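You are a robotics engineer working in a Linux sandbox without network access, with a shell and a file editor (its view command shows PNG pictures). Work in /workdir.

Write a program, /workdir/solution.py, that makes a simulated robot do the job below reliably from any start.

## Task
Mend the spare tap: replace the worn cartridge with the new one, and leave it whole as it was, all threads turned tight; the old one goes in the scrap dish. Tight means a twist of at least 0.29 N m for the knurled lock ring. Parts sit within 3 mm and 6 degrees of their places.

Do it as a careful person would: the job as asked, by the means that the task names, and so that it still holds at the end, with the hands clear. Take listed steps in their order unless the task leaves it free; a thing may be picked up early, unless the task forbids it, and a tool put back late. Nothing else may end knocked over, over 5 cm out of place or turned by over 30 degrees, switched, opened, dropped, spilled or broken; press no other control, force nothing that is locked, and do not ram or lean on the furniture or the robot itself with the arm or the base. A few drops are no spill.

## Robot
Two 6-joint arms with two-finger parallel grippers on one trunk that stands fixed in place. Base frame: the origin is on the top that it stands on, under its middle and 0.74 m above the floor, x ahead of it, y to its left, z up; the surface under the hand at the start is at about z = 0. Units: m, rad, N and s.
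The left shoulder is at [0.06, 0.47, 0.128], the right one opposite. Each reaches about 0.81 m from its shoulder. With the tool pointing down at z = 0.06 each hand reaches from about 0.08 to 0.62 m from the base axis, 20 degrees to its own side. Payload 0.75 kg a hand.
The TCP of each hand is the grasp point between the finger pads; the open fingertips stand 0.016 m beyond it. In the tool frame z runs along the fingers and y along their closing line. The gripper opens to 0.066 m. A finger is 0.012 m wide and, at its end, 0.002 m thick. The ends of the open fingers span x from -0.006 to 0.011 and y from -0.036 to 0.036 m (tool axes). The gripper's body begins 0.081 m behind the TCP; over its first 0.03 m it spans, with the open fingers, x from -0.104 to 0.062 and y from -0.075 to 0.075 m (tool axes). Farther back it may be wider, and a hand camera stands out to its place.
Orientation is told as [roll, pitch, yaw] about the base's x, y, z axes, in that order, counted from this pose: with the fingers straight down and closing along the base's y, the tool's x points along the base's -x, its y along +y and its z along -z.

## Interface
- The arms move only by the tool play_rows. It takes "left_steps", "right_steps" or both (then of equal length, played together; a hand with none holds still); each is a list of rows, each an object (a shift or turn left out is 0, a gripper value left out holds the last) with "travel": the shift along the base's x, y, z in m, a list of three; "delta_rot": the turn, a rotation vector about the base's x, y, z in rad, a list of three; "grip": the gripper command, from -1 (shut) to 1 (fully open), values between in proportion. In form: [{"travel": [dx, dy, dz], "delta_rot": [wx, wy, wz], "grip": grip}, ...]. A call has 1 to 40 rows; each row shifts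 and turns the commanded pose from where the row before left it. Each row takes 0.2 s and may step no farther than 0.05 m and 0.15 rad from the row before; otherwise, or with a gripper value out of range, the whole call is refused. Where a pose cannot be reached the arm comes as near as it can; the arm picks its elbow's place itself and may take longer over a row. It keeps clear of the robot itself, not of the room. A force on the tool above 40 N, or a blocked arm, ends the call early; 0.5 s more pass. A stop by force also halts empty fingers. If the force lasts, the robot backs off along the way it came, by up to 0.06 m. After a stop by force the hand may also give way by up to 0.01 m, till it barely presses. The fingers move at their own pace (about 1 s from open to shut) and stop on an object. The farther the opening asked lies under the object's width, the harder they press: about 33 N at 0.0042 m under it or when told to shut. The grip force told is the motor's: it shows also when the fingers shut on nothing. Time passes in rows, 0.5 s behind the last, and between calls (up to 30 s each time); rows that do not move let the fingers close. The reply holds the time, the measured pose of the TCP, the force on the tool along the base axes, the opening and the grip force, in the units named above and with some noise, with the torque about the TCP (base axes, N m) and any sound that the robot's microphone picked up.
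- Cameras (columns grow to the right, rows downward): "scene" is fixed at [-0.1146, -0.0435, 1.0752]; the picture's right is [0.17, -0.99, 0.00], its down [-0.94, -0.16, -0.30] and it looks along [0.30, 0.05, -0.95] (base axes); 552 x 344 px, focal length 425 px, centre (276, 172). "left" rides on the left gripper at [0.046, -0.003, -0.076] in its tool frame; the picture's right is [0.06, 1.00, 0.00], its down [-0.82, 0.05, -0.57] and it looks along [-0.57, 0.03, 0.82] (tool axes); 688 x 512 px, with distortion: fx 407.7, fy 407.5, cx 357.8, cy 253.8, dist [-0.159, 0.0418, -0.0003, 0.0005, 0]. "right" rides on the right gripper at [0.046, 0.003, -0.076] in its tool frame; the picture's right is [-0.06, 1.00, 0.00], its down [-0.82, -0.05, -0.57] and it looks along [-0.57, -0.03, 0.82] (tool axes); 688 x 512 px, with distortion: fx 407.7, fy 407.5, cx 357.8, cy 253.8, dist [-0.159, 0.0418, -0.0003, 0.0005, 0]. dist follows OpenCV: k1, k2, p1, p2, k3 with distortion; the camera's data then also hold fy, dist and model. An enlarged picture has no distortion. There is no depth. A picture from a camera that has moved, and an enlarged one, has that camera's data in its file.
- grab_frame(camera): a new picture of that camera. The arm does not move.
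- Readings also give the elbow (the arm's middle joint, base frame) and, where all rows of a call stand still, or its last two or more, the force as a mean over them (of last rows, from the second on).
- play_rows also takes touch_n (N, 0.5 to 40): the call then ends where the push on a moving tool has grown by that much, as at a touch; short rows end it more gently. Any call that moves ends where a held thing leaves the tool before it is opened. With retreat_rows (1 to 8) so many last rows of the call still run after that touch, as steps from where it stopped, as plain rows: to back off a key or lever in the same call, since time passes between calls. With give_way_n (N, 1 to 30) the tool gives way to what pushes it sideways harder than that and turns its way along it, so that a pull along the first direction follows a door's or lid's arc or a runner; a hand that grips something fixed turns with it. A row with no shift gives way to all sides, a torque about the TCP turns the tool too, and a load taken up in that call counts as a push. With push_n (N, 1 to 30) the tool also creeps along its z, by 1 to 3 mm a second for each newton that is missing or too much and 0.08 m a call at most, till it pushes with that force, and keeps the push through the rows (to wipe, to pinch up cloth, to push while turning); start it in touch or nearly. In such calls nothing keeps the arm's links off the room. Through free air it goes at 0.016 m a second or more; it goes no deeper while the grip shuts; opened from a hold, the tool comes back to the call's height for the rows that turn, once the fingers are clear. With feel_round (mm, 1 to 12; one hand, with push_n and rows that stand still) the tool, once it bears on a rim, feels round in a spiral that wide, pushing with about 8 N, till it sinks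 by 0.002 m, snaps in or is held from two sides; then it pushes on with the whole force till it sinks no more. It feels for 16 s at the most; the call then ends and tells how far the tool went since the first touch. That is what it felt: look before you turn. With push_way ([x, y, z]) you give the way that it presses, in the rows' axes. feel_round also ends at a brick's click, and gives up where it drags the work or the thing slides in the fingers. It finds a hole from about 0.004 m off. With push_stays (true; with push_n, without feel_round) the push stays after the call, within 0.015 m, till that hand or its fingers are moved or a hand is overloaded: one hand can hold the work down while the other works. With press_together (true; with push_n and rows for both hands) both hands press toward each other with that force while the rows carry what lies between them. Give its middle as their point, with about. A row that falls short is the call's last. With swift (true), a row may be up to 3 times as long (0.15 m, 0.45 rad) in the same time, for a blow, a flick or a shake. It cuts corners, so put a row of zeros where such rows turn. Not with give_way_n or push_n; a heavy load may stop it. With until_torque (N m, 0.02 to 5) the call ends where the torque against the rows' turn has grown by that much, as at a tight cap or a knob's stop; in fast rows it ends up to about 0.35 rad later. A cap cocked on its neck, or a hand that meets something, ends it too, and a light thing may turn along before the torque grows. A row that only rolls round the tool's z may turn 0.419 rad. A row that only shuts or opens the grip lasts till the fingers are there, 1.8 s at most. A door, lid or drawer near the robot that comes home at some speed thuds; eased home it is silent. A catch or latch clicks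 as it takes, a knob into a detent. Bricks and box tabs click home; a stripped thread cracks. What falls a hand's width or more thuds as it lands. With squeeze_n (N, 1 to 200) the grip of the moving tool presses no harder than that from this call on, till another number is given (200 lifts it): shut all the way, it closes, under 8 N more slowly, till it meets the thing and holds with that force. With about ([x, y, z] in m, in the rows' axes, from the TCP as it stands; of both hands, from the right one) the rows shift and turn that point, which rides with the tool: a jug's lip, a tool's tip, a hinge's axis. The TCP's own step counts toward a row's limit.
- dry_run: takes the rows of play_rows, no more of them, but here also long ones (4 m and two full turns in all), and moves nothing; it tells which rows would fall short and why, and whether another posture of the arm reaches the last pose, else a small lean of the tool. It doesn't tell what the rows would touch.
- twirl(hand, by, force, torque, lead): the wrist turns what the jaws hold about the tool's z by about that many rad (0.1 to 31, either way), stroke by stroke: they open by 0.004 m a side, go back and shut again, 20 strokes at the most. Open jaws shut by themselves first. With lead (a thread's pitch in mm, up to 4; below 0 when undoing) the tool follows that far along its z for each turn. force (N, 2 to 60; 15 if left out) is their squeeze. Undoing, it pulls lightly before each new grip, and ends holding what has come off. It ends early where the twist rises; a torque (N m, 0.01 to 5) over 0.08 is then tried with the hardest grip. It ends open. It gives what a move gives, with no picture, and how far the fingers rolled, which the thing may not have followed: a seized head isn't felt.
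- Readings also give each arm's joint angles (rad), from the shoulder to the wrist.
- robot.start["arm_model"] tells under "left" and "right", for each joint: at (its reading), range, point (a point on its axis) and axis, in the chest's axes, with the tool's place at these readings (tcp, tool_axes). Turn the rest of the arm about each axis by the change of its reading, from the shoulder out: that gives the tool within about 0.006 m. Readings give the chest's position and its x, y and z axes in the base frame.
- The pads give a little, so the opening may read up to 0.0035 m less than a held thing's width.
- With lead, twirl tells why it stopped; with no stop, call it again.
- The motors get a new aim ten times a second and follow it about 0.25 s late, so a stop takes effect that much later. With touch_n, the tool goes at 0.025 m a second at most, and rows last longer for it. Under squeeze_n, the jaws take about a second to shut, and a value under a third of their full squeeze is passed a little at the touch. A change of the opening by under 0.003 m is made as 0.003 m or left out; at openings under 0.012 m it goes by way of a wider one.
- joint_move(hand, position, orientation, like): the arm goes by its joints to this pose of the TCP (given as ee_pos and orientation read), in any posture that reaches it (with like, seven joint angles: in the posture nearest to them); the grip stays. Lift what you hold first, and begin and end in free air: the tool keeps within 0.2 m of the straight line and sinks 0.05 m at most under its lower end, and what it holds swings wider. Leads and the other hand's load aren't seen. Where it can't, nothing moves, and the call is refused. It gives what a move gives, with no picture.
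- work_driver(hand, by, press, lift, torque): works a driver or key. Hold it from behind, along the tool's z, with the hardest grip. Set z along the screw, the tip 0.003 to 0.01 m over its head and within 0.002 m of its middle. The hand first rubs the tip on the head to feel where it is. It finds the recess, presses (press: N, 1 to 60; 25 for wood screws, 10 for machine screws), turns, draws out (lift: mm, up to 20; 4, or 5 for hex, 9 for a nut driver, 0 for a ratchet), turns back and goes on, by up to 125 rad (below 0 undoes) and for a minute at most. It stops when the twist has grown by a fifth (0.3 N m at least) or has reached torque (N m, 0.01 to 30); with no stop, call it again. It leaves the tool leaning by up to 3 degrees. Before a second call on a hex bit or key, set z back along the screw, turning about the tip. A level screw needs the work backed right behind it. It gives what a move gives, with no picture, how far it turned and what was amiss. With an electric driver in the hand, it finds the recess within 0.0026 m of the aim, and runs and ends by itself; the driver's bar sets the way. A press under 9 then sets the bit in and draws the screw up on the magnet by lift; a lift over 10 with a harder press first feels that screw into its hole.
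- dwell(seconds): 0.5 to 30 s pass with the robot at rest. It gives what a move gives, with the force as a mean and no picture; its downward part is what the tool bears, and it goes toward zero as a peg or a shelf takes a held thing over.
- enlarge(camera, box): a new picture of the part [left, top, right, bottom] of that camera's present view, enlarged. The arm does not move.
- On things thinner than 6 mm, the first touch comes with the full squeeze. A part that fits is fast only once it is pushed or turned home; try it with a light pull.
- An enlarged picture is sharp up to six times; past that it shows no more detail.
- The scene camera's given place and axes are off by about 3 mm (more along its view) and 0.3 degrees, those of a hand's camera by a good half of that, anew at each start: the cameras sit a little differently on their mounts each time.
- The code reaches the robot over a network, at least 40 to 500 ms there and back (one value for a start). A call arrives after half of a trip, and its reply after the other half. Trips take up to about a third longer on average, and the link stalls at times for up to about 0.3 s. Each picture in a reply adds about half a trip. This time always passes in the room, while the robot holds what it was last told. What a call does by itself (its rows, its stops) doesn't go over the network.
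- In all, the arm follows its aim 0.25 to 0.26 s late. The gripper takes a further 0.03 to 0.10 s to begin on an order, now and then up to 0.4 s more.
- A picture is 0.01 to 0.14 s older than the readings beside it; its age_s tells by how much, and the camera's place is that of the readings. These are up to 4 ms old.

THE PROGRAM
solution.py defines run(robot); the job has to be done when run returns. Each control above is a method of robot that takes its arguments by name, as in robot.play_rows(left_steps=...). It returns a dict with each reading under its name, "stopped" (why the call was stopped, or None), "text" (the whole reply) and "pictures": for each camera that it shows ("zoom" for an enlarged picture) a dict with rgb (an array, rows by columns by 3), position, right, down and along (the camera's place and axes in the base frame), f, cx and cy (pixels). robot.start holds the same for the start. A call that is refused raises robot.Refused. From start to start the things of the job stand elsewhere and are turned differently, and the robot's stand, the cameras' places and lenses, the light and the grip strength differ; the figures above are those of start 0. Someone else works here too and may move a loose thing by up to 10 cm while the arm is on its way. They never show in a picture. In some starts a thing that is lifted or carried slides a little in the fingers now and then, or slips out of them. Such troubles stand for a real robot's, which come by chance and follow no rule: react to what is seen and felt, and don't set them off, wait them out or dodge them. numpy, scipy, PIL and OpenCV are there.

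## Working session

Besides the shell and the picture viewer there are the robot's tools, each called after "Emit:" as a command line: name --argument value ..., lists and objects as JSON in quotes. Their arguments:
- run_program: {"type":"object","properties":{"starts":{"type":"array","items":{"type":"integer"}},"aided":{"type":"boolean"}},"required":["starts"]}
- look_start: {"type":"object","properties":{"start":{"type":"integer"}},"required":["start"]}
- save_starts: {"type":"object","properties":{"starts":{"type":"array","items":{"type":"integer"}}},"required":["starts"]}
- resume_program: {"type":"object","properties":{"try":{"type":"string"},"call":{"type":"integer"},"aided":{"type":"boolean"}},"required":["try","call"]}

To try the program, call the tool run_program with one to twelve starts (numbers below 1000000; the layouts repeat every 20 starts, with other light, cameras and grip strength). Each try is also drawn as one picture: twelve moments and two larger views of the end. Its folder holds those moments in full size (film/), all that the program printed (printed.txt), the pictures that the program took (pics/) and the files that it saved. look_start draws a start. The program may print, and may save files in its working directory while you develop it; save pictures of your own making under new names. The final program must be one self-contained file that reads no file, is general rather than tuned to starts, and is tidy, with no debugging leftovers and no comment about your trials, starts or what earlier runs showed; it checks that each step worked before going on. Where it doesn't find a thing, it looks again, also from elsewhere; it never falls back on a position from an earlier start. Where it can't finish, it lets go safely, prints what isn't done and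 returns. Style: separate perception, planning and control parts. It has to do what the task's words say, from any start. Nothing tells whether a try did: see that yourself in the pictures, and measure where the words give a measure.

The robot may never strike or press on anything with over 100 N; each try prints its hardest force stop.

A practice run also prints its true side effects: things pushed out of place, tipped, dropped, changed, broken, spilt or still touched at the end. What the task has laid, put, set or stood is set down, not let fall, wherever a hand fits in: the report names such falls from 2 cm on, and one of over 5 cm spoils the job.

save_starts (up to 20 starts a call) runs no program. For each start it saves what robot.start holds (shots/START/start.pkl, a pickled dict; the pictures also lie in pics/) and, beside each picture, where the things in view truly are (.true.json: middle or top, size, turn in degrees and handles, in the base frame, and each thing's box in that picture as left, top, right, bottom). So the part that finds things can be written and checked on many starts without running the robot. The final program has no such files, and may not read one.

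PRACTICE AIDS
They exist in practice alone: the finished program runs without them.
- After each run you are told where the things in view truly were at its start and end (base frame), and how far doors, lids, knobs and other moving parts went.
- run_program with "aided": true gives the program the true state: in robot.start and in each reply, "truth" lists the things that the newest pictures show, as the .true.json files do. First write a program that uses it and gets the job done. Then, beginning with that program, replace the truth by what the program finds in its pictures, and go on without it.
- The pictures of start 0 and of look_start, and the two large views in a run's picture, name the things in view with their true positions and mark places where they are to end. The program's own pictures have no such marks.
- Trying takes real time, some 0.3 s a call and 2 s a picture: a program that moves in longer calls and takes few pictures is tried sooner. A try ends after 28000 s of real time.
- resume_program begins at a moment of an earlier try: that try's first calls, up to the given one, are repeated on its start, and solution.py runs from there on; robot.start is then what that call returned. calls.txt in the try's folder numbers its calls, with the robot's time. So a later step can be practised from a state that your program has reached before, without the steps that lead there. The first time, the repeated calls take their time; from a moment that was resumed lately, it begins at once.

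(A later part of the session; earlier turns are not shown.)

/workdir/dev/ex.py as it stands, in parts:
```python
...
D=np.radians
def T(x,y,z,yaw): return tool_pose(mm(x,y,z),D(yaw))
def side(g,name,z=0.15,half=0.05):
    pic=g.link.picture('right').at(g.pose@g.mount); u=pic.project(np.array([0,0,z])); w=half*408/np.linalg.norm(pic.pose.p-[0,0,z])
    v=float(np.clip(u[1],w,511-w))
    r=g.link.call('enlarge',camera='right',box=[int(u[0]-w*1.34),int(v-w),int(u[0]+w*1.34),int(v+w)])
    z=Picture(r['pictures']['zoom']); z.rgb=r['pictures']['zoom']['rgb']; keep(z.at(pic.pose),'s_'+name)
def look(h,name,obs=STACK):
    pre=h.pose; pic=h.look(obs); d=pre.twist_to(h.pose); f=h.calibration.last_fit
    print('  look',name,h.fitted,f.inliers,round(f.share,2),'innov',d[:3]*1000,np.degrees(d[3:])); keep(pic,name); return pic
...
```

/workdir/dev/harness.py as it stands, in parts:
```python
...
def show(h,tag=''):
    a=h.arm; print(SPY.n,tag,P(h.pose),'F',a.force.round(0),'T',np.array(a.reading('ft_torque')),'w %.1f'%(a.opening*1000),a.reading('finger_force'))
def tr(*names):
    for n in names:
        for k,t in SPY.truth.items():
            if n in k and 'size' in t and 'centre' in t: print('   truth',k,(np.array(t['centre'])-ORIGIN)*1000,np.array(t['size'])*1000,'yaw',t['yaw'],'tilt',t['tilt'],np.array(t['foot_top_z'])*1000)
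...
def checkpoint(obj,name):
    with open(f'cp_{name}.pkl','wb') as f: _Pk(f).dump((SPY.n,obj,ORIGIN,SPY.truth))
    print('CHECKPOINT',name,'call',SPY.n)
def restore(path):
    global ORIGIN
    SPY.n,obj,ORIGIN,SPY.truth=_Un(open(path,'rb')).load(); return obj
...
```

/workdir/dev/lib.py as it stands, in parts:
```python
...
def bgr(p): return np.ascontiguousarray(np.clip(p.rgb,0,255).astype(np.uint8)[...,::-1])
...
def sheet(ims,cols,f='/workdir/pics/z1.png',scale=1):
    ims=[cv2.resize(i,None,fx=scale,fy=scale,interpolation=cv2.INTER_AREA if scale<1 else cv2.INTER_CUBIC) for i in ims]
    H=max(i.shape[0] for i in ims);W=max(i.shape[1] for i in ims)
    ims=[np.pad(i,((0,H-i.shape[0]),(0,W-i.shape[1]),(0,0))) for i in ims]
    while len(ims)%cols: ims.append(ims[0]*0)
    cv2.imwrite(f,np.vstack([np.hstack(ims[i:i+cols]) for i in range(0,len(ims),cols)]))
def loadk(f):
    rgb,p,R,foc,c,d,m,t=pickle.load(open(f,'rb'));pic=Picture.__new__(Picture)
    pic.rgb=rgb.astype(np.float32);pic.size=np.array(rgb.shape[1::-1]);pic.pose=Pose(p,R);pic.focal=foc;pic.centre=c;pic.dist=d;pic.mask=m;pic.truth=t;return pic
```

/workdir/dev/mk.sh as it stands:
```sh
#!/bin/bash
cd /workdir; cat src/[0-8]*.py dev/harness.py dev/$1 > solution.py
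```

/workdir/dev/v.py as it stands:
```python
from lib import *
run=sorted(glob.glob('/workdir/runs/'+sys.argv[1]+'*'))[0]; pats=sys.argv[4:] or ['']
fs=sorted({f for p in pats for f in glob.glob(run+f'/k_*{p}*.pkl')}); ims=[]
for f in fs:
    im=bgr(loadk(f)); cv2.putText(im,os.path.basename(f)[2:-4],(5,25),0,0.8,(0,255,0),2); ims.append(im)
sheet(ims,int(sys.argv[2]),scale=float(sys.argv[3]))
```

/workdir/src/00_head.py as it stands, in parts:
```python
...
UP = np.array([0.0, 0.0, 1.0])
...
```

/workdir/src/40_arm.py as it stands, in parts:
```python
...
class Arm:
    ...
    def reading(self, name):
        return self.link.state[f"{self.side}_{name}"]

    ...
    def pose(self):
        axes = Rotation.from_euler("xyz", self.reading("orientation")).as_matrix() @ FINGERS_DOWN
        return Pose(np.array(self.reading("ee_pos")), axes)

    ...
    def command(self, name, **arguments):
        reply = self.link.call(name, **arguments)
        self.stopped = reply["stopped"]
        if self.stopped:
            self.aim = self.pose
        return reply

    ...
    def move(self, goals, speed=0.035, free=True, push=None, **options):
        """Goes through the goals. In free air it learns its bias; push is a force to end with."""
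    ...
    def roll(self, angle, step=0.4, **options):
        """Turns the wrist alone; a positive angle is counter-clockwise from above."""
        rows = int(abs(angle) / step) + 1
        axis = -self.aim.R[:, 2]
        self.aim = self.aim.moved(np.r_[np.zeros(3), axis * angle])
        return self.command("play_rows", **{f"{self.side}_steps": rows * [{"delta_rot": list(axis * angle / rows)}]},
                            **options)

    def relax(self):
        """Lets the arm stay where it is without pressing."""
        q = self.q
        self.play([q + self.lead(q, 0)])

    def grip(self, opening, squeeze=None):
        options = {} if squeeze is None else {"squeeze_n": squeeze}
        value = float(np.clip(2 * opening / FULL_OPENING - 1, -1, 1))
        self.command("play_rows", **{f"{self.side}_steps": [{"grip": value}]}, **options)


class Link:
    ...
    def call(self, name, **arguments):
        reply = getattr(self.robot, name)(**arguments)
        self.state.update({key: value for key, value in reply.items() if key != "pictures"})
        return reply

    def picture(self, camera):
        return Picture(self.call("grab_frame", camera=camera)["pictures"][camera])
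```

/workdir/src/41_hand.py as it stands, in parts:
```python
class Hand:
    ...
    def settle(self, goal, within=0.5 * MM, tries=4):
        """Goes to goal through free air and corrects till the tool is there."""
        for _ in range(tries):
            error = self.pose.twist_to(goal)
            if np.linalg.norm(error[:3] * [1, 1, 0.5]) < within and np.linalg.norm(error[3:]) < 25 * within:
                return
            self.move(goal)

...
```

View /workdir/pics/z1.png

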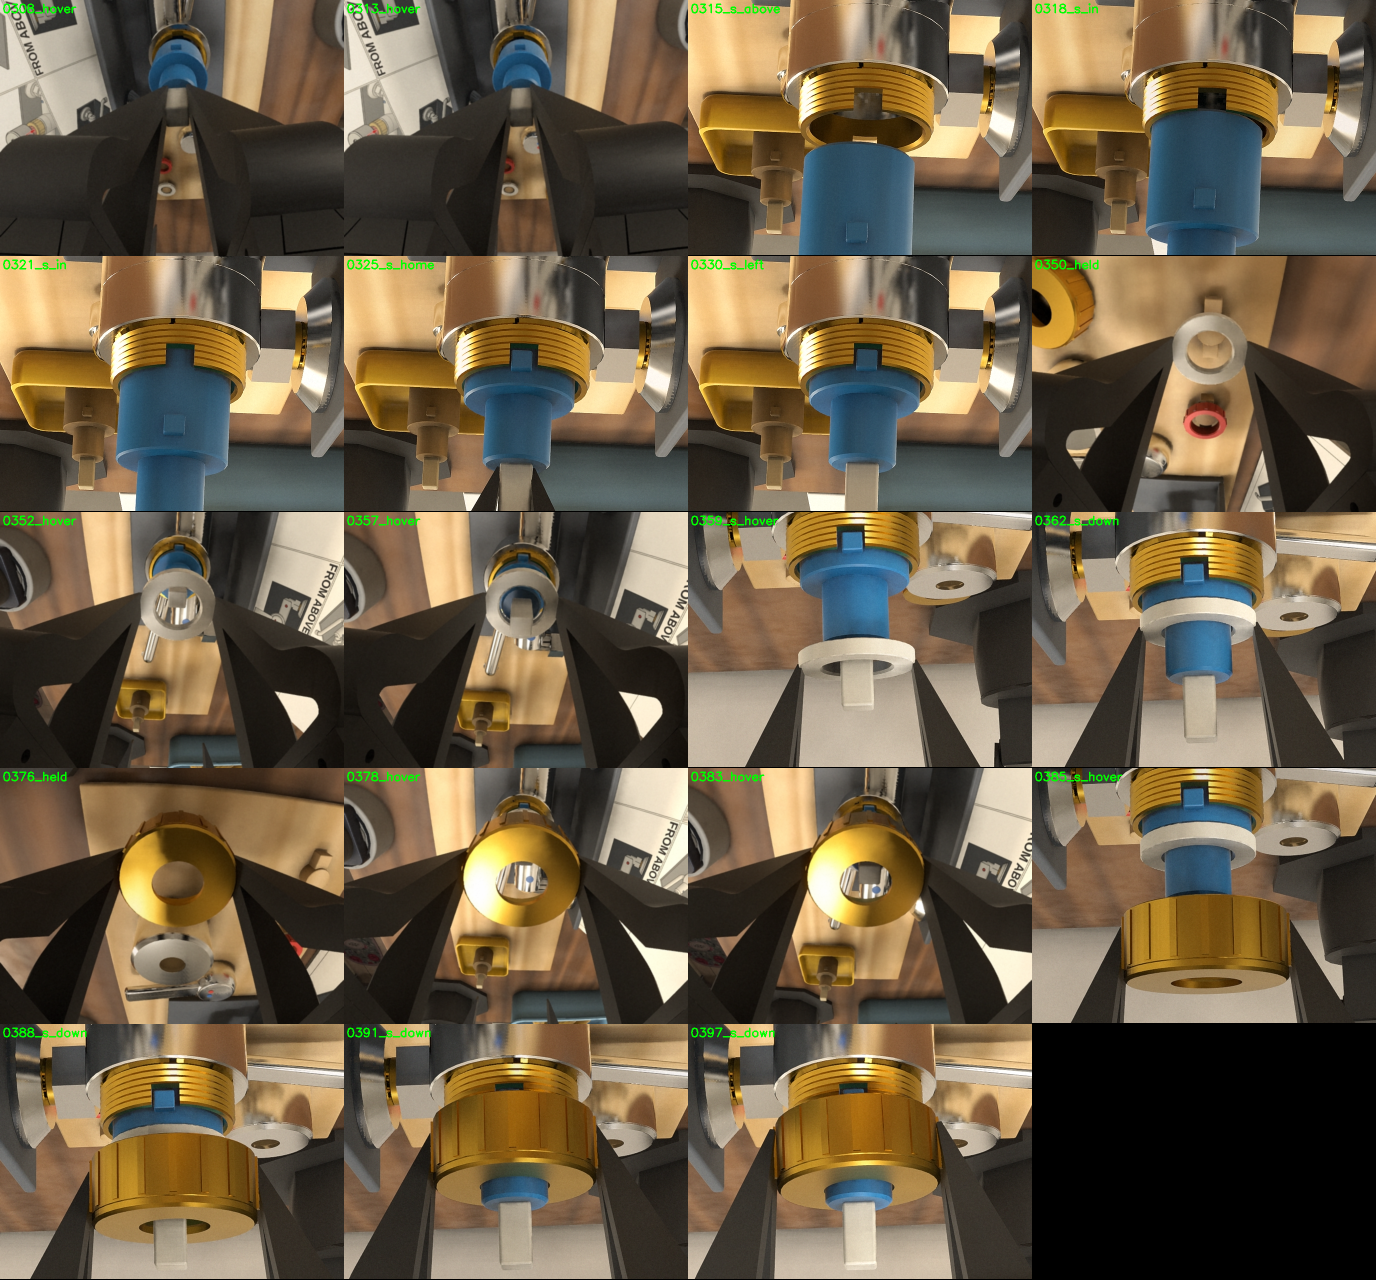

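```bash
cd /workdir; cat dev/ex.py - > dev/e11.py <<'E'
def press(h,goal,name,forces=(0,4,8,12)):
    for f in forces:
        h.move(goal,speed=0.003,free=False,push=-UP*f); show(h,f'{name} {f}')
def main(robot):
    h,g=restore('/workdir/runs/012_start12/cp_o.pkl')
    a=h.arm
    h.move(T(0,0,137.5,90),speed=0.003,free=False,push=-UP*3); show(h,'press'); tr('lock')
    for s in range(8):
        for k in range(3):
            r=a.roll(D(-75),step=0.15,until_torque=0.25); show(h,'cw')
            if r['stopped']: break
        side(g,'cw',0.13,0.04); tr('lock')
        if r['stopped']: print(r['text']); break
        a.relax(); a.grip(0.066); a.roll(D(225)); h.settle(T(0,0,138-1.25*(s+1),90)); a.grip(0); show(h,'regrip')
    for k in range(6):
        a.roll(D(-1.5)); show(h,'tight')
        if a.reading('ft_torque')[2]>0.5: break
    r=a.link.call('dwell',seconds=0.5); print(r['text'])
    a.relax(); a.grip(0.066); show(h,'open'); h.move(T(0,0,190,np.degrees(h.pose.yaw)),speed=0.01); h.move(T(0,0,190,-90)); look(h,'done'); tr('lock','stand')
    checkpoint((h,g),'p')
    h.move(T(45,213,190,-90),T(45,213,70,-90)); look(h,'peg'); a.grip(0.045); h.settle(T(45,213,55,-90)); look(h,'peg')
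    h.move(T(45,213,35,-90),speed=0.008); h.settle(T(45,213,35,-90)); a.grip(0); show(h,'shut'); h.move(T(45,213,60,-90),speed=0.008); look(h,'held'); tr('heat')
    h.move(T(45,213,195,-90),T(0,0,195,-90)); look(h,'hover'); h.settle(T(0,0,170,-90)); look(h,'hover'); side(g,'hover',0.145,0.04); tr('heat')
    press(h,T(0,0,150,-90),'red',(0,5)); side(g,'down',0.135,0.04); tr('heat')
    a.relax(); a.grip(0.045); h.move(T(0,0,190,-90),speed=0.01); look(h,'left'); tr('heat')
    a.grip(0.066); h.move(T(-55,227,190,-90),T(-55,227,85,-90)); look(h,'dome'); h.settle(T(-55,227,68,-90)); look(h,'dome')
    h.move(T(-55,227,45,-90),speed=0.008); h.settle(T(-55,227,45,-90)); a.grip(0); show(h,'shut'); h.move(T(-55,227,75,-90),speed=0.008); look(h,'held'); tr('dome')
    h.move(T(-55,227,215,-90),T(0,0,215,-90)); look(h,'hover'); h.settle(T(0,0,190,-90)); look(h,'hover'); side(g,'hover',0.145,0.04); tr('dome')
    checkpoint((h,g),'q')
    h.move(T(0,0,152,-90),speed=0.003,free=False); show(h,'dome'); press(h,T(0,0,144,-90),'dome',(0,6,12,18)); side(g,'down',0.13,0.04); tr('dome')
    a.relax(); a.grip(0.066); h.move(T(0,0,200,-90),speed=0.01); look(h,'left'); tr('dome')
    checkpoint((h,g),'r')
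    h.move(T(-10,159,200,-20),T(-10,159,75,-20)); look(h,'handle'); h.settle(T(-10,159,58,-20)); look(h,'handle'); tr('handle')
    h.move(T(-10,159,30,-20),speed=0.008); h.settle(T(-10,159,30,-20)); a.grip(0); show(h,'shut'); h.move(T(-10,159,60,-20),speed=0.008); look(h,'held'); tr('handle')
    h.move(T(-10,159,210,-20),T(0,0,210,-20)); look(h,'hover'); h.settle(T(0,0,195,-20)); look(h,'hover'); side(g,'hover',0.16,0.04); tr('handle')
    checkpoint((h,g),'s')
    h.move(T(0,0,180,-20),speed=0.003,free=False); show(h,'handle'); press(h,T(0,0,173,-20),'handle',(0,6,12,18)); side(g,'down',0.15,0.04); tr('handle')
    a.relax(); a.grip(0.066); h.move(T(0,0,220,-20),speed=0.01); look(h,'left'); tr('')
E
dev/mk.sh e11.py
```

```text
(no output)
```

Emit:
resume_program --try "012_start12" --call 397 --aided true

```text
start 12: the program ran to its end; ended at 1005 s after 169 calls; force stops 0; side effects: none; picture: runs/013_start12/film.png
truly, at the start (base frame, m): new cartridge middle [0.268, -0.155, 0.047], turned -60.0 degrees; cover dome middle [0.223, 0.03, 0.129], turned -90.0 degrees; tap handle middle [0.19, 0.03, 0.168], turned -90.0 degrees; scrap dish inside top [0.168, -0.245, 0.013], turned -90.0 degrees; tap stand middle [0.231, 0.003, 0.065], turned -90.0 degrees; tap leaflet middle [0.427, 0.045, 0.133], turned -90.0 degrees; tap parts board middle [0.208, 0.03, 0.01], turned -90.0 degrees; scrap dish middle [0.168, -0.245, 0.022], turned -90.0 degrees; yellow t-shirt middle [0.369, -0.507, 0.037], its own corners (two of the hem, then the upper outer ends) [[0.373, -0.586, 0.006], [0.365, -0.514, 0.006], [0.467, -0.458, 0.006], [0.292, -0.562, 0.006]], the middle of its top edge [0.392, -0.423, 0.01], 21% lying open; washing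 basket middle [0.378, -0.51, 0.04], turned 0.0 degrees; filter leaflet middle [0.667, 0.03, 0.133], turned -90.0 degrees
truly, at the end (base frame, m): new cartridge middle [0.221, 0.031, 0.128], turned -90.0 degrees; cover dome middle [0.221, 0.031, 0.13], turned -88.0 degrees; tap handle middle [0.188, 0.033, 0.169], turned -92.0 degrees; worn cartridge middle [0.168, -0.242, 0.051], turned -90.0 degrees; scrap dish inside top [0.168, -0.244, 0.013], turned -90.0 degrees; tap stand middle [0.229, 0.004, 0.065], turned -90.0 degrees; tap parts board middle [0.207, 0.03, 0.01], turned -90.0 degrees; scrap dish middle [0.168, -0.244, 0.022], turned -90.0 degrees; tap leaflet middle [0.427, 0.045, 0.133], turned -90.0 degrees; yellow t-shirt middle [0.369, -0.507, 0.037], its own corners (two of the hem, then the upper outer ends) [[0.373, -0.586, 0.006], [0.365, -0.514, 0.006], [0.467, -0.458, 0.006], [0.292, -0.562, 0.006]], the middle of its top edge [0.392, -0.423, 0.01], 21% lying open
```

```bash
cd /workdir; grep -v -E "^(left_|right_|chest)" runs/013_start12/notes.txt; cd dev; python v.py 013 4 0.5 s_ left held
```

```text
398 press [  2.27  -0.31 139.16] yaw 90.4 tilt [ 0.43 -0.68] F [ 10. -19.   3.] T [ 0.24  0.16 -0.02] w 50.0 32.3
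   truth knurled lock ring [ -1.   0. 130.] [49. 49. 21.] yaw -130.0 tilt 2 [118. 142.]
399 cw [  0.75  -0.2  139.37] yaw 15.6 tilt [ 0.49 -0.8 ] F [ 4. -2. -5.] T [-0.4  -0.17 -0.02] w 50.0 32.3
400 cw [ -0.01   1.14 139.95] yaw -59.1 tilt [ 0.45 -0.87] F [  6. -12.  -1.] T [0.02 0.04 0.02] w 50.0 32.7
401 cw [  0.98   2.1  139.75] yaw -134.5 tilt [ 0.49 -0.88] F [  7. -17.   3.] T [0.23 0.09 0.  ] w 50.0 32.3
   truth knurled lock ring [ -1.   0. 130.] [49. 49. 21.] yaw 5.0 tilt 1 [119. 141.]
411 regrip [  2.5    0.82 136.8 ] yaw 90.0 tilt [0.32 0.1 ] F [ 1. -1. -0.] T [-0.15 -0.12 -0.01] w 49.3 32.4
412 cw [  1.45  -0.2  136.73] yaw 15.8 tilt [ 0.38 -0.2 ] F [ 1.  3. -3.] T [ 0.14 -0.06  0.07] w 49.0 32.0
413 cw [  0.21   0.94 136.72] yaw -59.0 tilt [ 0.18 -0.33] F [-1.  6. -2.] T [-0.57  0.19  0.03] w 49.0 31.3
414 cw [  0.98   1.93 136.29] yaw -134.0 tilt [ 0.17 -0.17] F [ 3. -8.  0.] T [-0.27 -0.08  0.1 ] w 49.0 31.3
   truth knurled lock ring [ -1.   0. 128.] [49. 49. 21.] yaw 138.0 tilt 0 [117. 139.]
421 regrip [  2.05   0.2  135.34] yaw 90.4 tilt [ 0.28 -0.12] F [ 1. -1.  1.] T [-0.13 -0.13  0.07] w 50.0 32.9
422 cw [  0.78  -0.09 135.14] yaw 16.3 tilt [ 0.36 -0.12] F [-1. 11. -8.] T [-0.6  -0.1   0.09] w 50.0 32.6
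423 cw [  0.03   1.04 135.13] yaw -58.7 tilt [ 0.27 -0.22] F [ 1.  5. -2.] T [-0.56  0.12  0.03] w 50.0 32.8
424 cw [  0.89   2.09 134.86] yaw -133.9 tilt [ 0.17 -0.18] F [ 2. -3.  0.] T [-0.09  0.12  0.08] w 50.0 32.2
   truth knurled lock ring [ -1.   0. 127.] [49. 49. 21.] yaw -85.0 tilt 0 [116. 137.]
433 regrip [  1.96   0.38 135.04] yaw 89.9 tilt [0.23 0.03] F [-1.  5.  0.] T [-0.35 -0.19 -0.02] w 49.0 33.1
434 cw [  0.35  -0.12 135.07] yaw 15.7 tilt [ 0.31 -0.11] F [2. 0. 0.] T [-0.1  -0.08  0.07] w 49.0 32.0
435 cw [ -0.53   1.53 134.91] yaw -59.3 tilt [ 0.15 -0.14] F [1. 2. 0.] T [-0.29  0.35  0.06] w 49.0 32.2
436 cw [  0.95   2.54 134.77] yaw -134.0 tilt [ 0.21 -0.06] F [ 0.  6. -1.] T [-0.37 -0.08  0.04] w 49.0 32.0
   truth knurled lock ring [ -1.   0. 126.] [49. 49. 21.] yaw 49.0 tilt 0 [115. 136.]
444 regrip [  1.74   0.5  132.8 ] yaw 90.3 tilt [0.12 0.01] F [ 3. -4.  1.] T [0.15 0.04 0.04] w 50.0 33.1
445 cw [  0.58   0.15 132.64] yaw 15.7 tilt [ 0.32 -0.1 ] F [ 2. -3.  1.] T [-0.07 -0.12  0.04] w 50.0 32.8
446 cw [ -0.09   1.39 132.49] yaw -59.0 tilt [ 0.14 -0.29] F [-0.  4. -2.] T [-0.6   0.05  0.03] w 50.0 32.4
447 cw [  0.46   2.3  132.39] yaw -133.9 tilt [ 0.16 -0.14] F [ 2. -4. -0.] T [-0.44 -0.14  0.09] w 50.0 33.5
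   truth knurled lock ring [ -1.   1. 124.] [49. 49. 21.] yaw -174.0 tilt 0 [114. 135.]
454 regrip [  1.77   0.54 132.26] yaw 90.2 tilt [ 0.09 -0.04] F [ 1.  4. -0.] T [-0.17 -0.12  0.  ] w 49.7 32.7
455 cw [  0.05   0.27 132.2 ] yaw 16.0 tilt [ 0.09 -0.12] F [ 1. -1. -2.] T [-0.33 -0.08  0.1 ] w 49.3 31.9
456 cw [ -0.69   2.15 131.97] yaw -59.2 tilt [-0.02 -0.1 ] F [-2.  7. -2.] T [-0.43  0.01  0.04] w 49.3 31.9
  ! 457 play_rows stopped in row 7 (left hand): the torque grew by the amount asked; the commanded pose is now the measured one
457 cw [ -0.06   3.54 131.73] yaw -101.4 tilt [-0.03  0.09] F [ 3. -3.  1.] T [ 0.3   0.07 -0.24] w 49.0 31.0
   truth knurled lock ring [ -1.   1. 123.] [49. 49. 21.] yaw -8.0 tilt 0 [113. 134.]
t: 807.6
left joints allow a turn about the tool's z of: [2.443, -3.491]
stopped in row 7 (left hand): the torque grew by the amount asked; the commanded pose is now the measured one
460 tight [  0.02   3.61 131.78] yaw -101.2 tilt [-0.03  0.08] F [1. 0. 0.] T [0.18 0.08 0.07] w 49.0 30.4
461 tight [  0.12   3.56 131.72] yaw -101.2 tilt [-0.08  0.02] F [-1. -3.  2.] T [ 0.21 -0.3   0.53] w 49.0 30.4
t: 812.4
464 open [  0.08   3.22 132.13] yaw -100.4 tilt [ 0.03 -0.02] F [ 0. -1. -5.] T [0.19 0.07 0.  ] w 65.9 0.0
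  look done True 79 0.75 innov [ 1.13 -0.11  0.63] [ 0.04 -0.02 -0.11]
   truth knurled lock ring [ -1.   1. 123.] [49. 49. 21.] yaw -8.0 tilt 0 [113. 134.]
   truth tap stand [  6. -26.  65.] [274. 125. 112.] yaw -90.0 tilt 0 [  9. 121.]
CHECKPOINT p call 467
  look peg True 79 0.87 innov [ 0.35 -2.45 -2.4 ] [ 0.11  0.06 -0.12]
  look peg True 41 0.93 innov [ 0.21 -0.33  0.04] [ 0.11 -0.03 -0.09]
479 shut [ 44.52 212.9   35.  ] yaw -90.0 tilt [-0.04 -0.09] F [ 0. -2.  0.] T [ 0.24  0.05 -0.03] w 30.2 33.1
  look held True 29 0.88 innov [ 0.14 -0.62 -0.08] [ 0.06  0.01 -0.07]
   truth heat limit ring [ 43. 215.  46.] [31. 31.  9.] yaw -94.0 tilt 2 [41. 51.]
  look hover True 39 0.72 innov [ 0.75 -0.1   2.17] [0.2  0.15 0.02]
  look hover True 39 0.7 innov [-0.02 -0.2  -0.  ] [ 0.02  0.03 -0.08]
   truth heat limit ring [ -3.   1. 155.] [31. 31.  9.] yaw -94.0 tilt 2 [150. 160.]
491 red 0 [ -0.04  -1.   153.24] yaw -90.0 tilt [ 0.15 -0.28] F [  3. -10.  17.] T [ 0.39  0.27 -0.01] w 30.2 32.7
492 red 5 [  0.08  -0.95 152.9 ] yaw -90.1 tilt [ 0.05 -0.63] F [  2. -10.  20.] T [ 0.41  0.24 -0.01] w 30.2 32.9
   truth heat limit ring [ -2.   1. 138.] [31. 31.  9.] yaw -93.0 tilt 0 [134. 143.]
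  look left True 54 0.7 innov [0.38 0.03 0.28] [ 0.03 -0.08 -0.06]
   truth heat limit ring [ -2.   1. 138.] [31. 31.  9.] yaw -93.0 tilt 0 [134. 143.]
  look dome True 109 0.89 innov [-0.04  3.54  2.22] [-0.09  0.19 -0.18]
  look dome True 87 0.94 innov [-0.17 -0.08 -0.2 ] [ 0.02 -0.09 -0.09]
511 shut [-55.34 226.84  44.54] yaw -89.8 tilt [-0.1   0.09] F [ 1. -1.  0.] T [0.12 0.13 0.02] w 56.2 33.2
  look held True 88 0.99 innov [ 0.15 -0.03 -0.15] [ 0.01  0.01 -0.03]
   truth cover dome [-57. 228.  57.] [57. 57. 40.] yaw -90.0 tilt 0 [37. 77.]
  look hover True 50 0.53 innov [ 0.93 -2.82 -1.39] [ 0.21 -0.09 -0.04]
  look hover True 70 0.7 innov [-0.31 -0.47 -0.26] [ 0.07 -0.04 -0.03]
   truth cover dome [ -3.   4. 175.] [57. 57. 40.] yaw -90.0 tilt 0 [155. 195.]
CHECKPOINT q call 522
523 dome [  0.73  -1.87 155.3 ] yaw -89.6 tilt [ 0.32 -0.71] F [-1.  1. -5.] T [-0.33 -0.13 -0.02] w 56.2 32.7
524 dome 0 [  0.84  -1.69 147.37] yaw -89.6 tilt [ 0.39 -0.86] F [ 2. -8.  7.] T [0.14 0.08 0.05] w 56.2 32.7
525 dome 6 [  0.57  -1.43 144.98] yaw -89.8 tilt [ 0.24 -0.65] F [ 3. -8.  9.] T [-0.23 -0.04 -0.03] w 56.2 32.9
526 dome 12 [  0.44  -1.22 143.78] yaw -90.0 tilt [ 0.11 -0.38] F [ 2. -4. 10.] T [-0.13  0.17 -0.03] w 56.2 32.6
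527 dome 18 [  0.37  -1.19 143.74] yaw -89.9 tilt [-0.12 -0.45] F [ 2. -7. 10.] T [-0.17 -0.01 -0.03] w 56.2 33.3
   truth cover dome [ -2.   3. 130.] [57. 57. 40.] yaw -90.0 tilt 3 [108. 152.]
  look left True 82 0.75 innov [ 0.13 -0.23  0.15] [ 0.06  0.03 -0.03]
   truth cover dome [ -2.   1. 130.] [57. 57. 40.] yaw -88.0 tilt 0 [110. 150.]
CHECKPOINT r call 533
  look handle True 51 0.89 innov [-0.65  0.22  0.08] [-0.   -0.22 -0.21]
  look handle True 44 0.9 innov [-0.28  0.65 -0.35] [-0.08 -0.11 -0.05]
   truth tap handle [-43. 160.  25.] [ 44. 111.  31.] yaw -90.0 tilt 0 [ 9. 40.]
545 shut [ -9.87 159.15  29.87] yaw -20.0 tilt [ 0.13 -0.09] F [ 1. -2.  0.] T [-0.23 -0.07  0.01] w 42.8 33.0
  look held True 37 0.93 innov [-0.19  1.05 -0.13] [ 0.13  0.1  -0.04]
   truth tap handle [-43. 159.  54.] [ 44. 111.  31.] yaw -92.0 tilt 0 [38. 70.]
  look hover True 40 0.74 innov [ 1.06 -1.58 -0.62] [-0.6  -0.3   0.06]
  look hover True 39 0.89 innov [ 0.36  0.44 -0.03] [-0.08 -0.1  -0.04]
   truth tap handle [-34.   2. 190.] [ 44. 111.  31.] yaw -91.0 tilt 0 [174. 206.]
CHECKPOINT s call 555
556 handle [ -0.44  -0.26 183.98] yaw -20.0 tilt [ 0.14 -0.58] F [-0. -0. -1.] T [-0.29 -0.08 -0.02] w 42.8 33.5
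557 handle 0 [ -0.87   0.46 173.63] yaw -20.0 tilt [ 0.02 -0.35] F [ 1. -4.  8.] T [0.3  0.16 0.01] w 42.8 33.0
558 handle 6 [ -0.52   0.55 173.66] yaw -20.0 tilt [-0.01 -0.34] F [-3.  6.  2.] T [-0.24 -0.11  0.01] w 42.8 33.1
559 handle 12 [ -0.61   0.7  173.41] yaw -20.0 tilt [-0.02 -0.26] F [ 2. -5. 14.] T [0.22 0.22 0.06] w 42.8 33.2
560 handle 18 [ -0.52   0.64 173.54] yaw -20.0 tilt [-0.09 -0.09] F [-2.  7. 12.] T [-0.41 -0.1  -0.01] w 42.8 33.3
   truth tap handle [-35.   3. 169.] [ 44. 111.  31.] yaw -92.0 tilt 0 [153. 185.]
  look left True 71 0.96 innov [0.2  0.66 0.34] [ 0.06  0.04 -0.05]
   truth new cartridge [ -2.   1. 128.] [41. 35. 75.] yaw -90.0 tilt 0 [ 91. 166.]
   truth cover dome [ -2.   1. 130.] [57. 57. 40.] yaw -88.0 tilt 0 [110. 150.]
   truth tap handle [-35.   3. 169.] [ 44. 111.  31.] yaw -92.0 tilt 0 [153. 185.]
   truth tap stand [  6. -26.  65.] [274. 125. 112.] yaw -90.0 tilt 0 [  9. 121.]
   truth tap leaflet [204.  15. 133.] [420. 193. 265.] yaw -90.0 tilt 0 [  0. 265.]
   truth tap parts board [-16.   0.  10.] [670. 200.  20.] yaw -90.0 tilt 0 [ 0. 20.]
   truth scrap dish [ -55. -274.   22.] [95. 95. 25.] yaw -90.0 tilt 0 [ 9. 34.]
   truth washing basket [ 155. -540.   40.] [300. 215.  80.] yaw 0.0 tilt 0 [ 0. 80.]
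   truth filter leaflet [444.   0. 133.] [420. 193. 265.] yaw -90.0 tilt 0 [  0. 265.]
   truth worn cartridge [ -55. -272.   51.] [41. 35. 75.] yaw -90.0 tilt 0 [13. 88.]
   truth heat limit ring [ -2.   2. 138.] [31. 31.  9.] yaw -93.0 tilt 0 [134. 143.]
   truth knurled lock ring [ -2.   1. 123.] [49. 49. 21.] yaw -8.0 tilt 0 [113. 134.]
   truth trap leaflet [444. 432. 133.] [420. 193. 265.] yaw -90.0 tilt 0 [  0. 265.]
   truth thrust ring [ -3.   2. 128.] [36. 36.  5.] yaw -90.0 tilt 0 [126. 131.]
```

View /workdir/pics/z1.png

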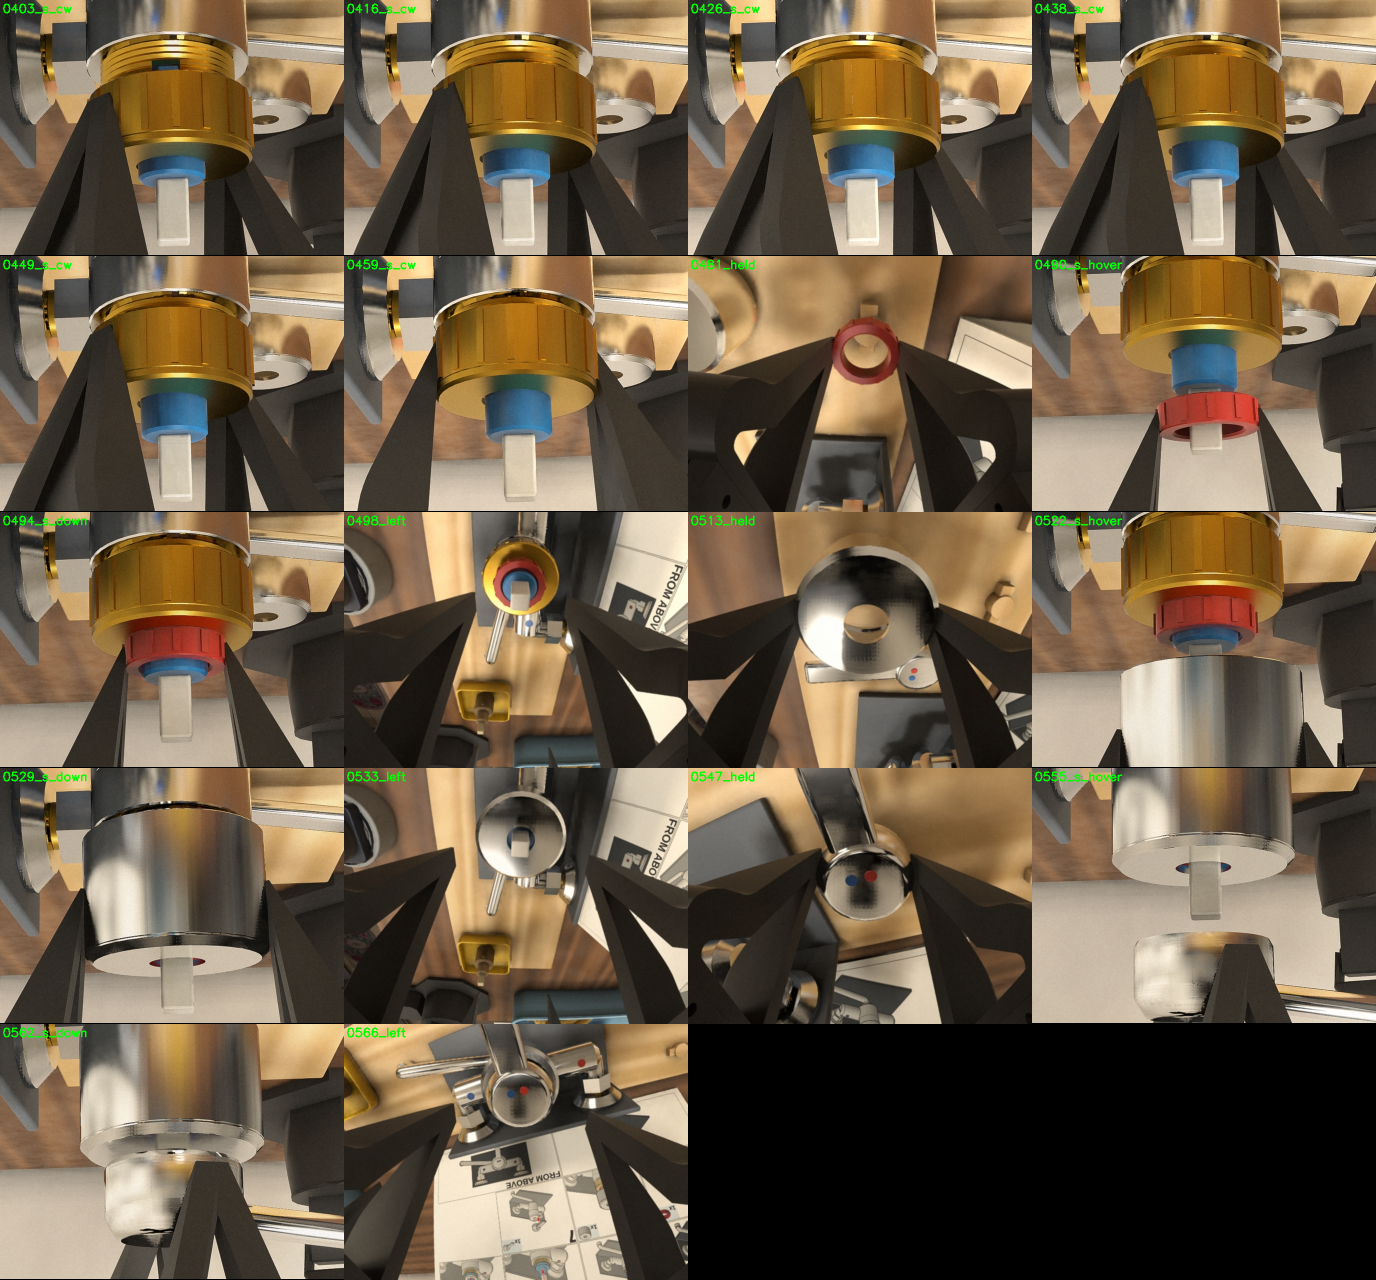

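```bash
cd /workdir; ls -l --time-style=full-iso runs/01[0-3]*/notes.txt dev/e{8,9,10,11}.py; cat dev/ex.py - > dev/e12.py <<'E'
def pn(h,f,n=5):
    r=h.arm.command('play_rows',left_steps=[{}]*n,push_n=f); show(h,f'push_n {f}'); print([l for l in r['text'].split('\n') if not l.startswith(('left_','right_','chest'))])
def main(robot):
    h,g=restore('/workdir/runs/013_start12/cp_r.pkl')
    a=h.arm
    a.grip(0.036); h.settle(T(-2,1,172,-90)); h.move(T(-2,1,165,-90),speed=0.003,free=False); show(h,'touch')
    for f in (4,8,12,16,20,25):
        pn(h,f); 
        h.link.picture('right'); tr('dome')
    side(g,'dome',0.125,0.03)
    a.aim=a.pose; h.move(T(0,0,200,-90),speed=0.01); look(h,'left'); tr('dome','stand'); a.grip(0.066)
    h.move(T(-10,159,200,-20),T(-10,159,75,-20)); look(h,'handle'); h.settle(T(-10,159,58,-20)); look(h,'handle'); tr('handle')
    h.move(T(-10,159,30,-20),speed=0.008); h.settle(T(-10,159,30,-20)); a.grip(0); show(h,'shut'); h.move(T(-10,159,60,-20),speed=0.008); look(h,'held'); tr('handle')
    h.move(T(-10,159,210,-20),T(0,0,210,-20)); look(h,'hover'); h.settle(T(-1,0,195,-19)); look(h,'hover');
    h.move(T(-1,0,174,-19),speed=0.003,free=False); show(h,'handle')
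    for f in (4,8,12,16,20,25):
        pn(h,f); 
        h.link.picture('right'); tr('handle')
    a.grip(0.066); show(h,'open')
E
dev/mk.sh e12.py
```

```text
-rw-r--r-- 1 agent agent  4829 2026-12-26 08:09:05.187831095 +0000 dev/e10.py
-rw-r--r-- 1 agent agent  5387 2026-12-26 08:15:44.008560423 +0000 dev/e11.py
-rw-r--r-- 1 agent agent  3043 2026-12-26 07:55:47.045475378 +0000 dev/e8.py
-rw-r--r-- 1 agent agent  4379 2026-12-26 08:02:20.252843991 +0000 dev/e9.py
-rw-r--r-- 1 agent agent  5582 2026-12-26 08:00:52.856817580 +0000 runs/010_start12/notes.txt
-rw-r--r-- 1 agent agent  3608 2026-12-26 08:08:10.870745692 +0000 runs/011_start12/notes.txt
-rw-r--r-- 1 agent agent  3919 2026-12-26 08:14:42.830207120 +0000 runs/012_start12/notes.txt
-rw-r--r-- 1 agent agent 10850 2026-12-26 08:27:13.861462245 +0000 runs/013_start12/notes.txt
```

Emit:
resume_program --try "013_start12" --call 533 --aided true

```text
start 12: the program ran to its end; ended at 1044 s after 59 calls; force stops 0; side effects: mx dome is still touched; picture: runs/014_start12/film.png
truly, at the start (base frame, m): new cartridge middle [0.268, -0.155, 0.047], turned -60.0 degrees; cover dome middle [0.223, 0.03, 0.129], turned -90.0 degrees; tap handle middle [0.19, 0.03, 0.168], turned -90.0 degrees; scrap dish inside top [0.168, -0.245, 0.013], turned -90.0 degrees; tap stand middle [0.231, 0.003, 0.065], turned -90.0 degrees; tap leaflet middle [0.427, 0.045, 0.133], turned -90.0 degrees; tap parts board middle [0.208, 0.03, 0.01], turned -90.0 degrees; scrap dish middle [0.168, -0.245, 0.022], turned -90.0 degrees; yellow t-shirt middle [0.369, -0.507, 0.037], its own corners (two of the hem, then the upper outer ends) [[0.373, -0.586, 0.006], [0.365, -0.514, 0.006], [0.467,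 -0.458, 0.006], [0.292, -0.562, 0.006]], the middle of its top edge [0.392, -0.423, 0.01], 21% lying open; washing basket middle [0.378, -0.51, 0.04], turned 0.0 degrees; filter leaflet middle [0.667, 0.03, 0.133], turned -90.0 degrees
truly, at the end (base frame, m): new cartridge middle [0.222, 0.03, 0.128], turned -90.0 degrees; cover dome middle [0.222, 0.03, 0.129], turned -88.0 degrees; tap handle middle [0.189, 0.03, 0.168], turned -91.0 degrees; worn cartridge middle [0.168, -0.242, 0.05], turned -90.0 degrees; scrap dish inside top [0.168, -0.245, 0.013], turned -90.0 degrees; tap stand middle [0.23, 0.003, 0.065], turned -90.0 degrees; tap parts board middle [0.208, 0.03, 0.01], turned -90.0 degrees; tap leaflet middle [0.427, 0.045, 0.133], turned -90.0 degrees; scrap dish middle [0.168, -0.245, 0.022], turned -90.0 degrees; yellow t-shirt middle [0.369, -0.507, 0.037], its own corners (two of the hem, then the upper outer ends) [[0.373, -0.586, 0.006], [0.365, -0.514, 0.006], [0.467, -0.458, 0.006], [0.292, -0.562, 0.006]], the middle of its top edge [0.392, -0.423, 0.01], 21% lying open; filter leaflet middle [0.667, 0.03, 0.133], turned -90.0 degrees
```

```bash
cd /workdir; cat runs/014_start12/notes.txt
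```

```text
539 touch [ -3.01   0.7  167.  ] yaw -90.1 tilt [ 0.03 -0.32] F [-4.  8. -1.] T [-0.28  0.04 -0.01] w 36.0 0.7
540 push_n 4 [ -2.91  -0.21 166.72] yaw -90.1 tilt [ 0.27 -1.03] F [  3. -11.  16.] T [0.46 0.35 0.02] w 36.4 1.4
['t: 957.9', "left joints allow a turn about the tool's z of: [2.618, -3.316]"]
   truth cover dome [ -1.   1. 130.] [57. 57. 40.] yaw -88.0 tilt 1 [110. 150.]
542 push_n 8 [ -2.93  -0.43 166.64] yaw -90.1 tilt [ 0.28 -1.2 ] F [ 1. -8. 16.] T [0.56 0.34 0.05] w 36.4 2.5
['t: 960.3', "left joints allow a turn about the tool's z of: [2.618, -3.316]"]
   truth cover dome [ -1.   0. 130.] [57. 57. 40.] yaw -88.0 tilt 1 [109. 150.]
544 push_n 12 [ -2.97  -0.8  166.48] yaw -90.2 tilt [ 0.39 -1.47] F [ 1. -9. 18.] T [0.51 0.3  0.02] w 36.4 2.0
['t: 962.9', "left joints allow a turn about the tool's z of: [2.618, -3.316]"]
   truth cover dome [ -1.   0. 129.] [57. 57. 40.] yaw -88.0 tilt 1 [109. 150.]
546 push_n 16 [ -3.01  -1.04 166.28] yaw -90.1 tilt [ 0.55 -2.  ] F [ 0. -7. 22.] T [0.56 0.29 0.05] w 36.4 1.0
['t: 965.5', "left joints allow a turn about the tool's z of: [2.618, -3.316]"]
   truth cover dome [ -1.   0. 129.] [57. 57. 40.] yaw -88.0 tilt 2 [108. 150.]
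  ~ 548 ['heard: snap']
548 push_n 20 [ -3.15  -0.85 166.37] yaw -90.1 tilt [ 0.8  -2.66] F [-0. -6. 27.] T [0.64 0.54 0.01] w 36.4 1.6
['t: 968.0', "left joints allow a turn about the tool's z of: [2.618, -3.316]", 'heard: snap']
   truth cover dome [ -1.   0. 129.] [57. 57. 40.] yaw -88.0 tilt 2 [108. 150.]
550 push_n 25 [ -3.03  -1.01 166.34] yaw -90.0 tilt [ 0.81 -3.16] F [-0. -4. 34.] T [ 0.79  0.68 -0.02] w 36.4 2.3
['t: 970.5', "left joints allow a turn about the tool's z of: [2.618, -3.316]"]
   truth cover dome [ -1.   0. 129.] [57. 57. 40.] yaw -87.0 tilt 2 [108. 150.]
  look left True 39 0.62 innov [-0.47 -0.21 -0.25] [ 0.06  0.02 -0.04]
   truth cover dome [ -2.   1. 129.] [57. 57. 40.] yaw -88.0 tilt 0 [109. 148.]
   truth tap stand [  6. -27.  65.] [274. 125. 112.] yaw -90.0 tilt 0 [  9. 121.]
  look handle True 37 0.65 innov [-0.35  0.53  1.16] [0.06 0.07 0.06]
  look handle True 35 0.71 innov [-0.08  0.76 -0.2 ] [ 0.02 -0.05 -0.07]
   truth tap handle [-43. 159.  25.] [ 44. 111.  31.] yaw -90.0 tilt 0 [ 9. 40.]
569 shut [ -9.96 158.83  29.96] yaw -20.1 tilt [0.1  0.04] F [0. 0. 0.] T [-0.27 -0.13 -0.02] w 42.8 32.4
  look held True 32 0.78 innov [ 0.06  0.87 -0.07] [-0.03 -0.12 -0.12]
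   truth tap handle [-46. 161.  54.] [ 44. 111.  31.] yaw -92.0 tilt 0 [38. 70.]
  look hover True 48 0.86 innov [ 0.07 -0.03 -0.91] [-0.1  -0.35 -0.04]
  look hover True 38 0.86 innov [-0.08  0.67 -0.24] [-0.05  0.03 -0.06]
579 handle [ -0.28  -0.28 175.4 ] yaw -19.0 tilt [ 0.02 -0.2 ] F [ 4. -8.  2.] T [0.26 0.18 0.02] w 42.8 33.5
580 push_n 4 [ -0.17  -0.19 173.45] yaw -19.0 tilt [ 0.2  -0.73] F [  3. -10.   8.] T [0.35 0.14 0.03] w 42.8 32.9
['t: 1028.5', "left joints allow a turn about the tool's z of: [3.84, -2.094]"]
   truth tap handle [-34.   1. 169.] [ 44. 111.  31.] yaw -91.0 tilt 1 [153. 185.]
582 push_n 8 [ -0.18  -0.22 173.35] yaw -19.0 tilt [ 0.33 -1.11] F [  4. -11.  13.] T [ 0.45  0.21 -0.01] w 42.8 33.0
['t: 1031.0', "left joints allow a turn about the tool's z of: [3.84, -2.094]"]
   truth tap handle [-34.   1. 169.] [ 44. 111.  31.] yaw -91.0 tilt 1 [153. 185.]
584 push_n 12 [ -0.24  -0.21 173.27] yaw -19.0 tilt [ 0.43 -1.38] F [ 2. -9. 17.] T [0.48 0.21 0.03] w 42.8 33.4
['t: 1033.6', "left joints allow a turn about the tool's z of: [3.84, -2.094]"]
   truth tap handle [-34.   1. 169.] [ 44. 111.  31.] yaw -91.0 tilt 1 [153. 185.]
586 push_n 16 [ -0.13  -0.18 173.15] yaw -18.9 tilt [ 0.68 -2.  ] F [ 3. -6. 20.] T [ 0.54  0.3  -0.01] w 42.8 32.9
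['t: 1036.2', "left joints allow a turn about the tool's z of: [3.84, -2.094]"]
   truth tap handle [-34.   1. 169.] [ 44. 111.  31.] yaw -91.0 tilt 2 [152. 185.]
  ~ 588 ['heard: snap']
588 push_n 20 [ -0.17   0.13 172.07] yaw -19.0 tilt [ 0.9  -2.51] F [-0. -2. 25.] T [0.61 0.2  0.05] w 42.8 32.8
['t: 1038.8', "left joints allow a turn about the tool's z of: [3.84, -2.094]", 'heard: snap']
   truth tap handle [-34.   1. 168.] [ 44. 111.  31.] yaw -91.0 tilt 1 [151. 184.]
590 push_n 25 [  0.59  -0.41 168.1 ] yaw -18.7 tilt [ 1.11 -3.14] F [-0. -4. 28.] T [0.57 0.27 0.08] w 42.8 32.8
['t: 1041.3', "left joints allow a turn about the tool's z of: [3.84, -2.094]"]
   truth tap handle [-34.   0. 168.] [ 44. 111.  31.] yaw -91.0 tilt 0 [152. 184.]
592 open [ -2.91  -8.37 167.8 ] yaw -19.4 tilt [ 1.39 -4.93] F [-1. -9. 20.] T [0.45 0.07 0.01] w 64.1 0.1
```

```bash
cd /workdir/dev; cat > v2.py <<'E'
from lib import *
ims=[]
for a in sys.argv[3:]:
    r,n=a.split(':'); f=sorted(glob.glob(f'/workdir/runs/{r}*/k_*{n}*.pkl'))[0]; im=bgr(loadk(f)); cv2.putText(im,r+' '+os.path.basename(f)[2:-4],(5,25),0,0.8,(0,255,0),2); ims.append(im)
sheet(ims,int(sys.argv[1]),scale=float(sys.argv[2]))
E
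for r in 007 008 009 010 011 012 013 014; do echo $r: $(ls ../runs/${r}_*/ | grep '^k_' | sed 's/k_0*//; s/.pkl//'); done; python v2.py 2 1 013:0481 013:0513 013:0547 012:0350
```

```text
007: 4_g 6_g 8_h 10_s_0 12_hover 21_open 24_s_shut 25_shut 30_s_pulled 31_pulled 34_s_up 35_up
008: 37_park 47_parked 49_hover 54_hover 66_s_shut 67_shut 71_s_pulled 72_pulled 75_s_up 76_up
009: 69_park 78_parked 80_hover 86_hover 97_s_shut 98_shut 103_s_up 104_up 106_peg 112_peg 116_parked 119_hover 124_hover 131_s_tw 132_tw
010: 130_back 133_s_shut 145_turned 150_back 159_back 167_back 178_back 189_back 198_s_off 199_off 202_s_up 205_s_up 206_up 209_s_up 210_up
011: 212_park 218_parked 220_hover 226_hover 234_s_shut 235_shut 238_s_up 240_up 242_peg 245_peg 249_parked 252_over 254_obs 256_s_worn 258_hover 263_hover 270_shut 272_s_shut 276_s_pulled 279_s_up 280_up 283_s_empty 285_dish 290_dish 292_new 297_new
012: 305_shut 308_hover 313_hover 315_s_above 318_s_in 321_s_in 325_s_home 330_s_left 331_left 335_g 337_peg 342_peg 350_held 352_hover 357_hover 359_s_hover 362_s_down 366_left 369_lock 372_lock 376_held 378_hover 383_hover 385_s_hover 388_s_down 391_s_down 397_s_down
013: 403_s_cw 416_s_cw 426_s_cw 438_s_cw 449_s_cw 459_s_cw 467_done 469_peg 474_peg 481_held 483_hover 488_hover 490_s_hover 494_s_down 498_left 501_dome 506_dome 513_held 515_hover 520_hover 522_s_hover 529_s_down 533_left 535_handle 539_handle 547_held 549_hover 553_hover 555_s_hover 562_s_down 566_left
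014: 553_s_dome 555_left 558_handle 563_handle 571_held 573_hover 578_hover
```

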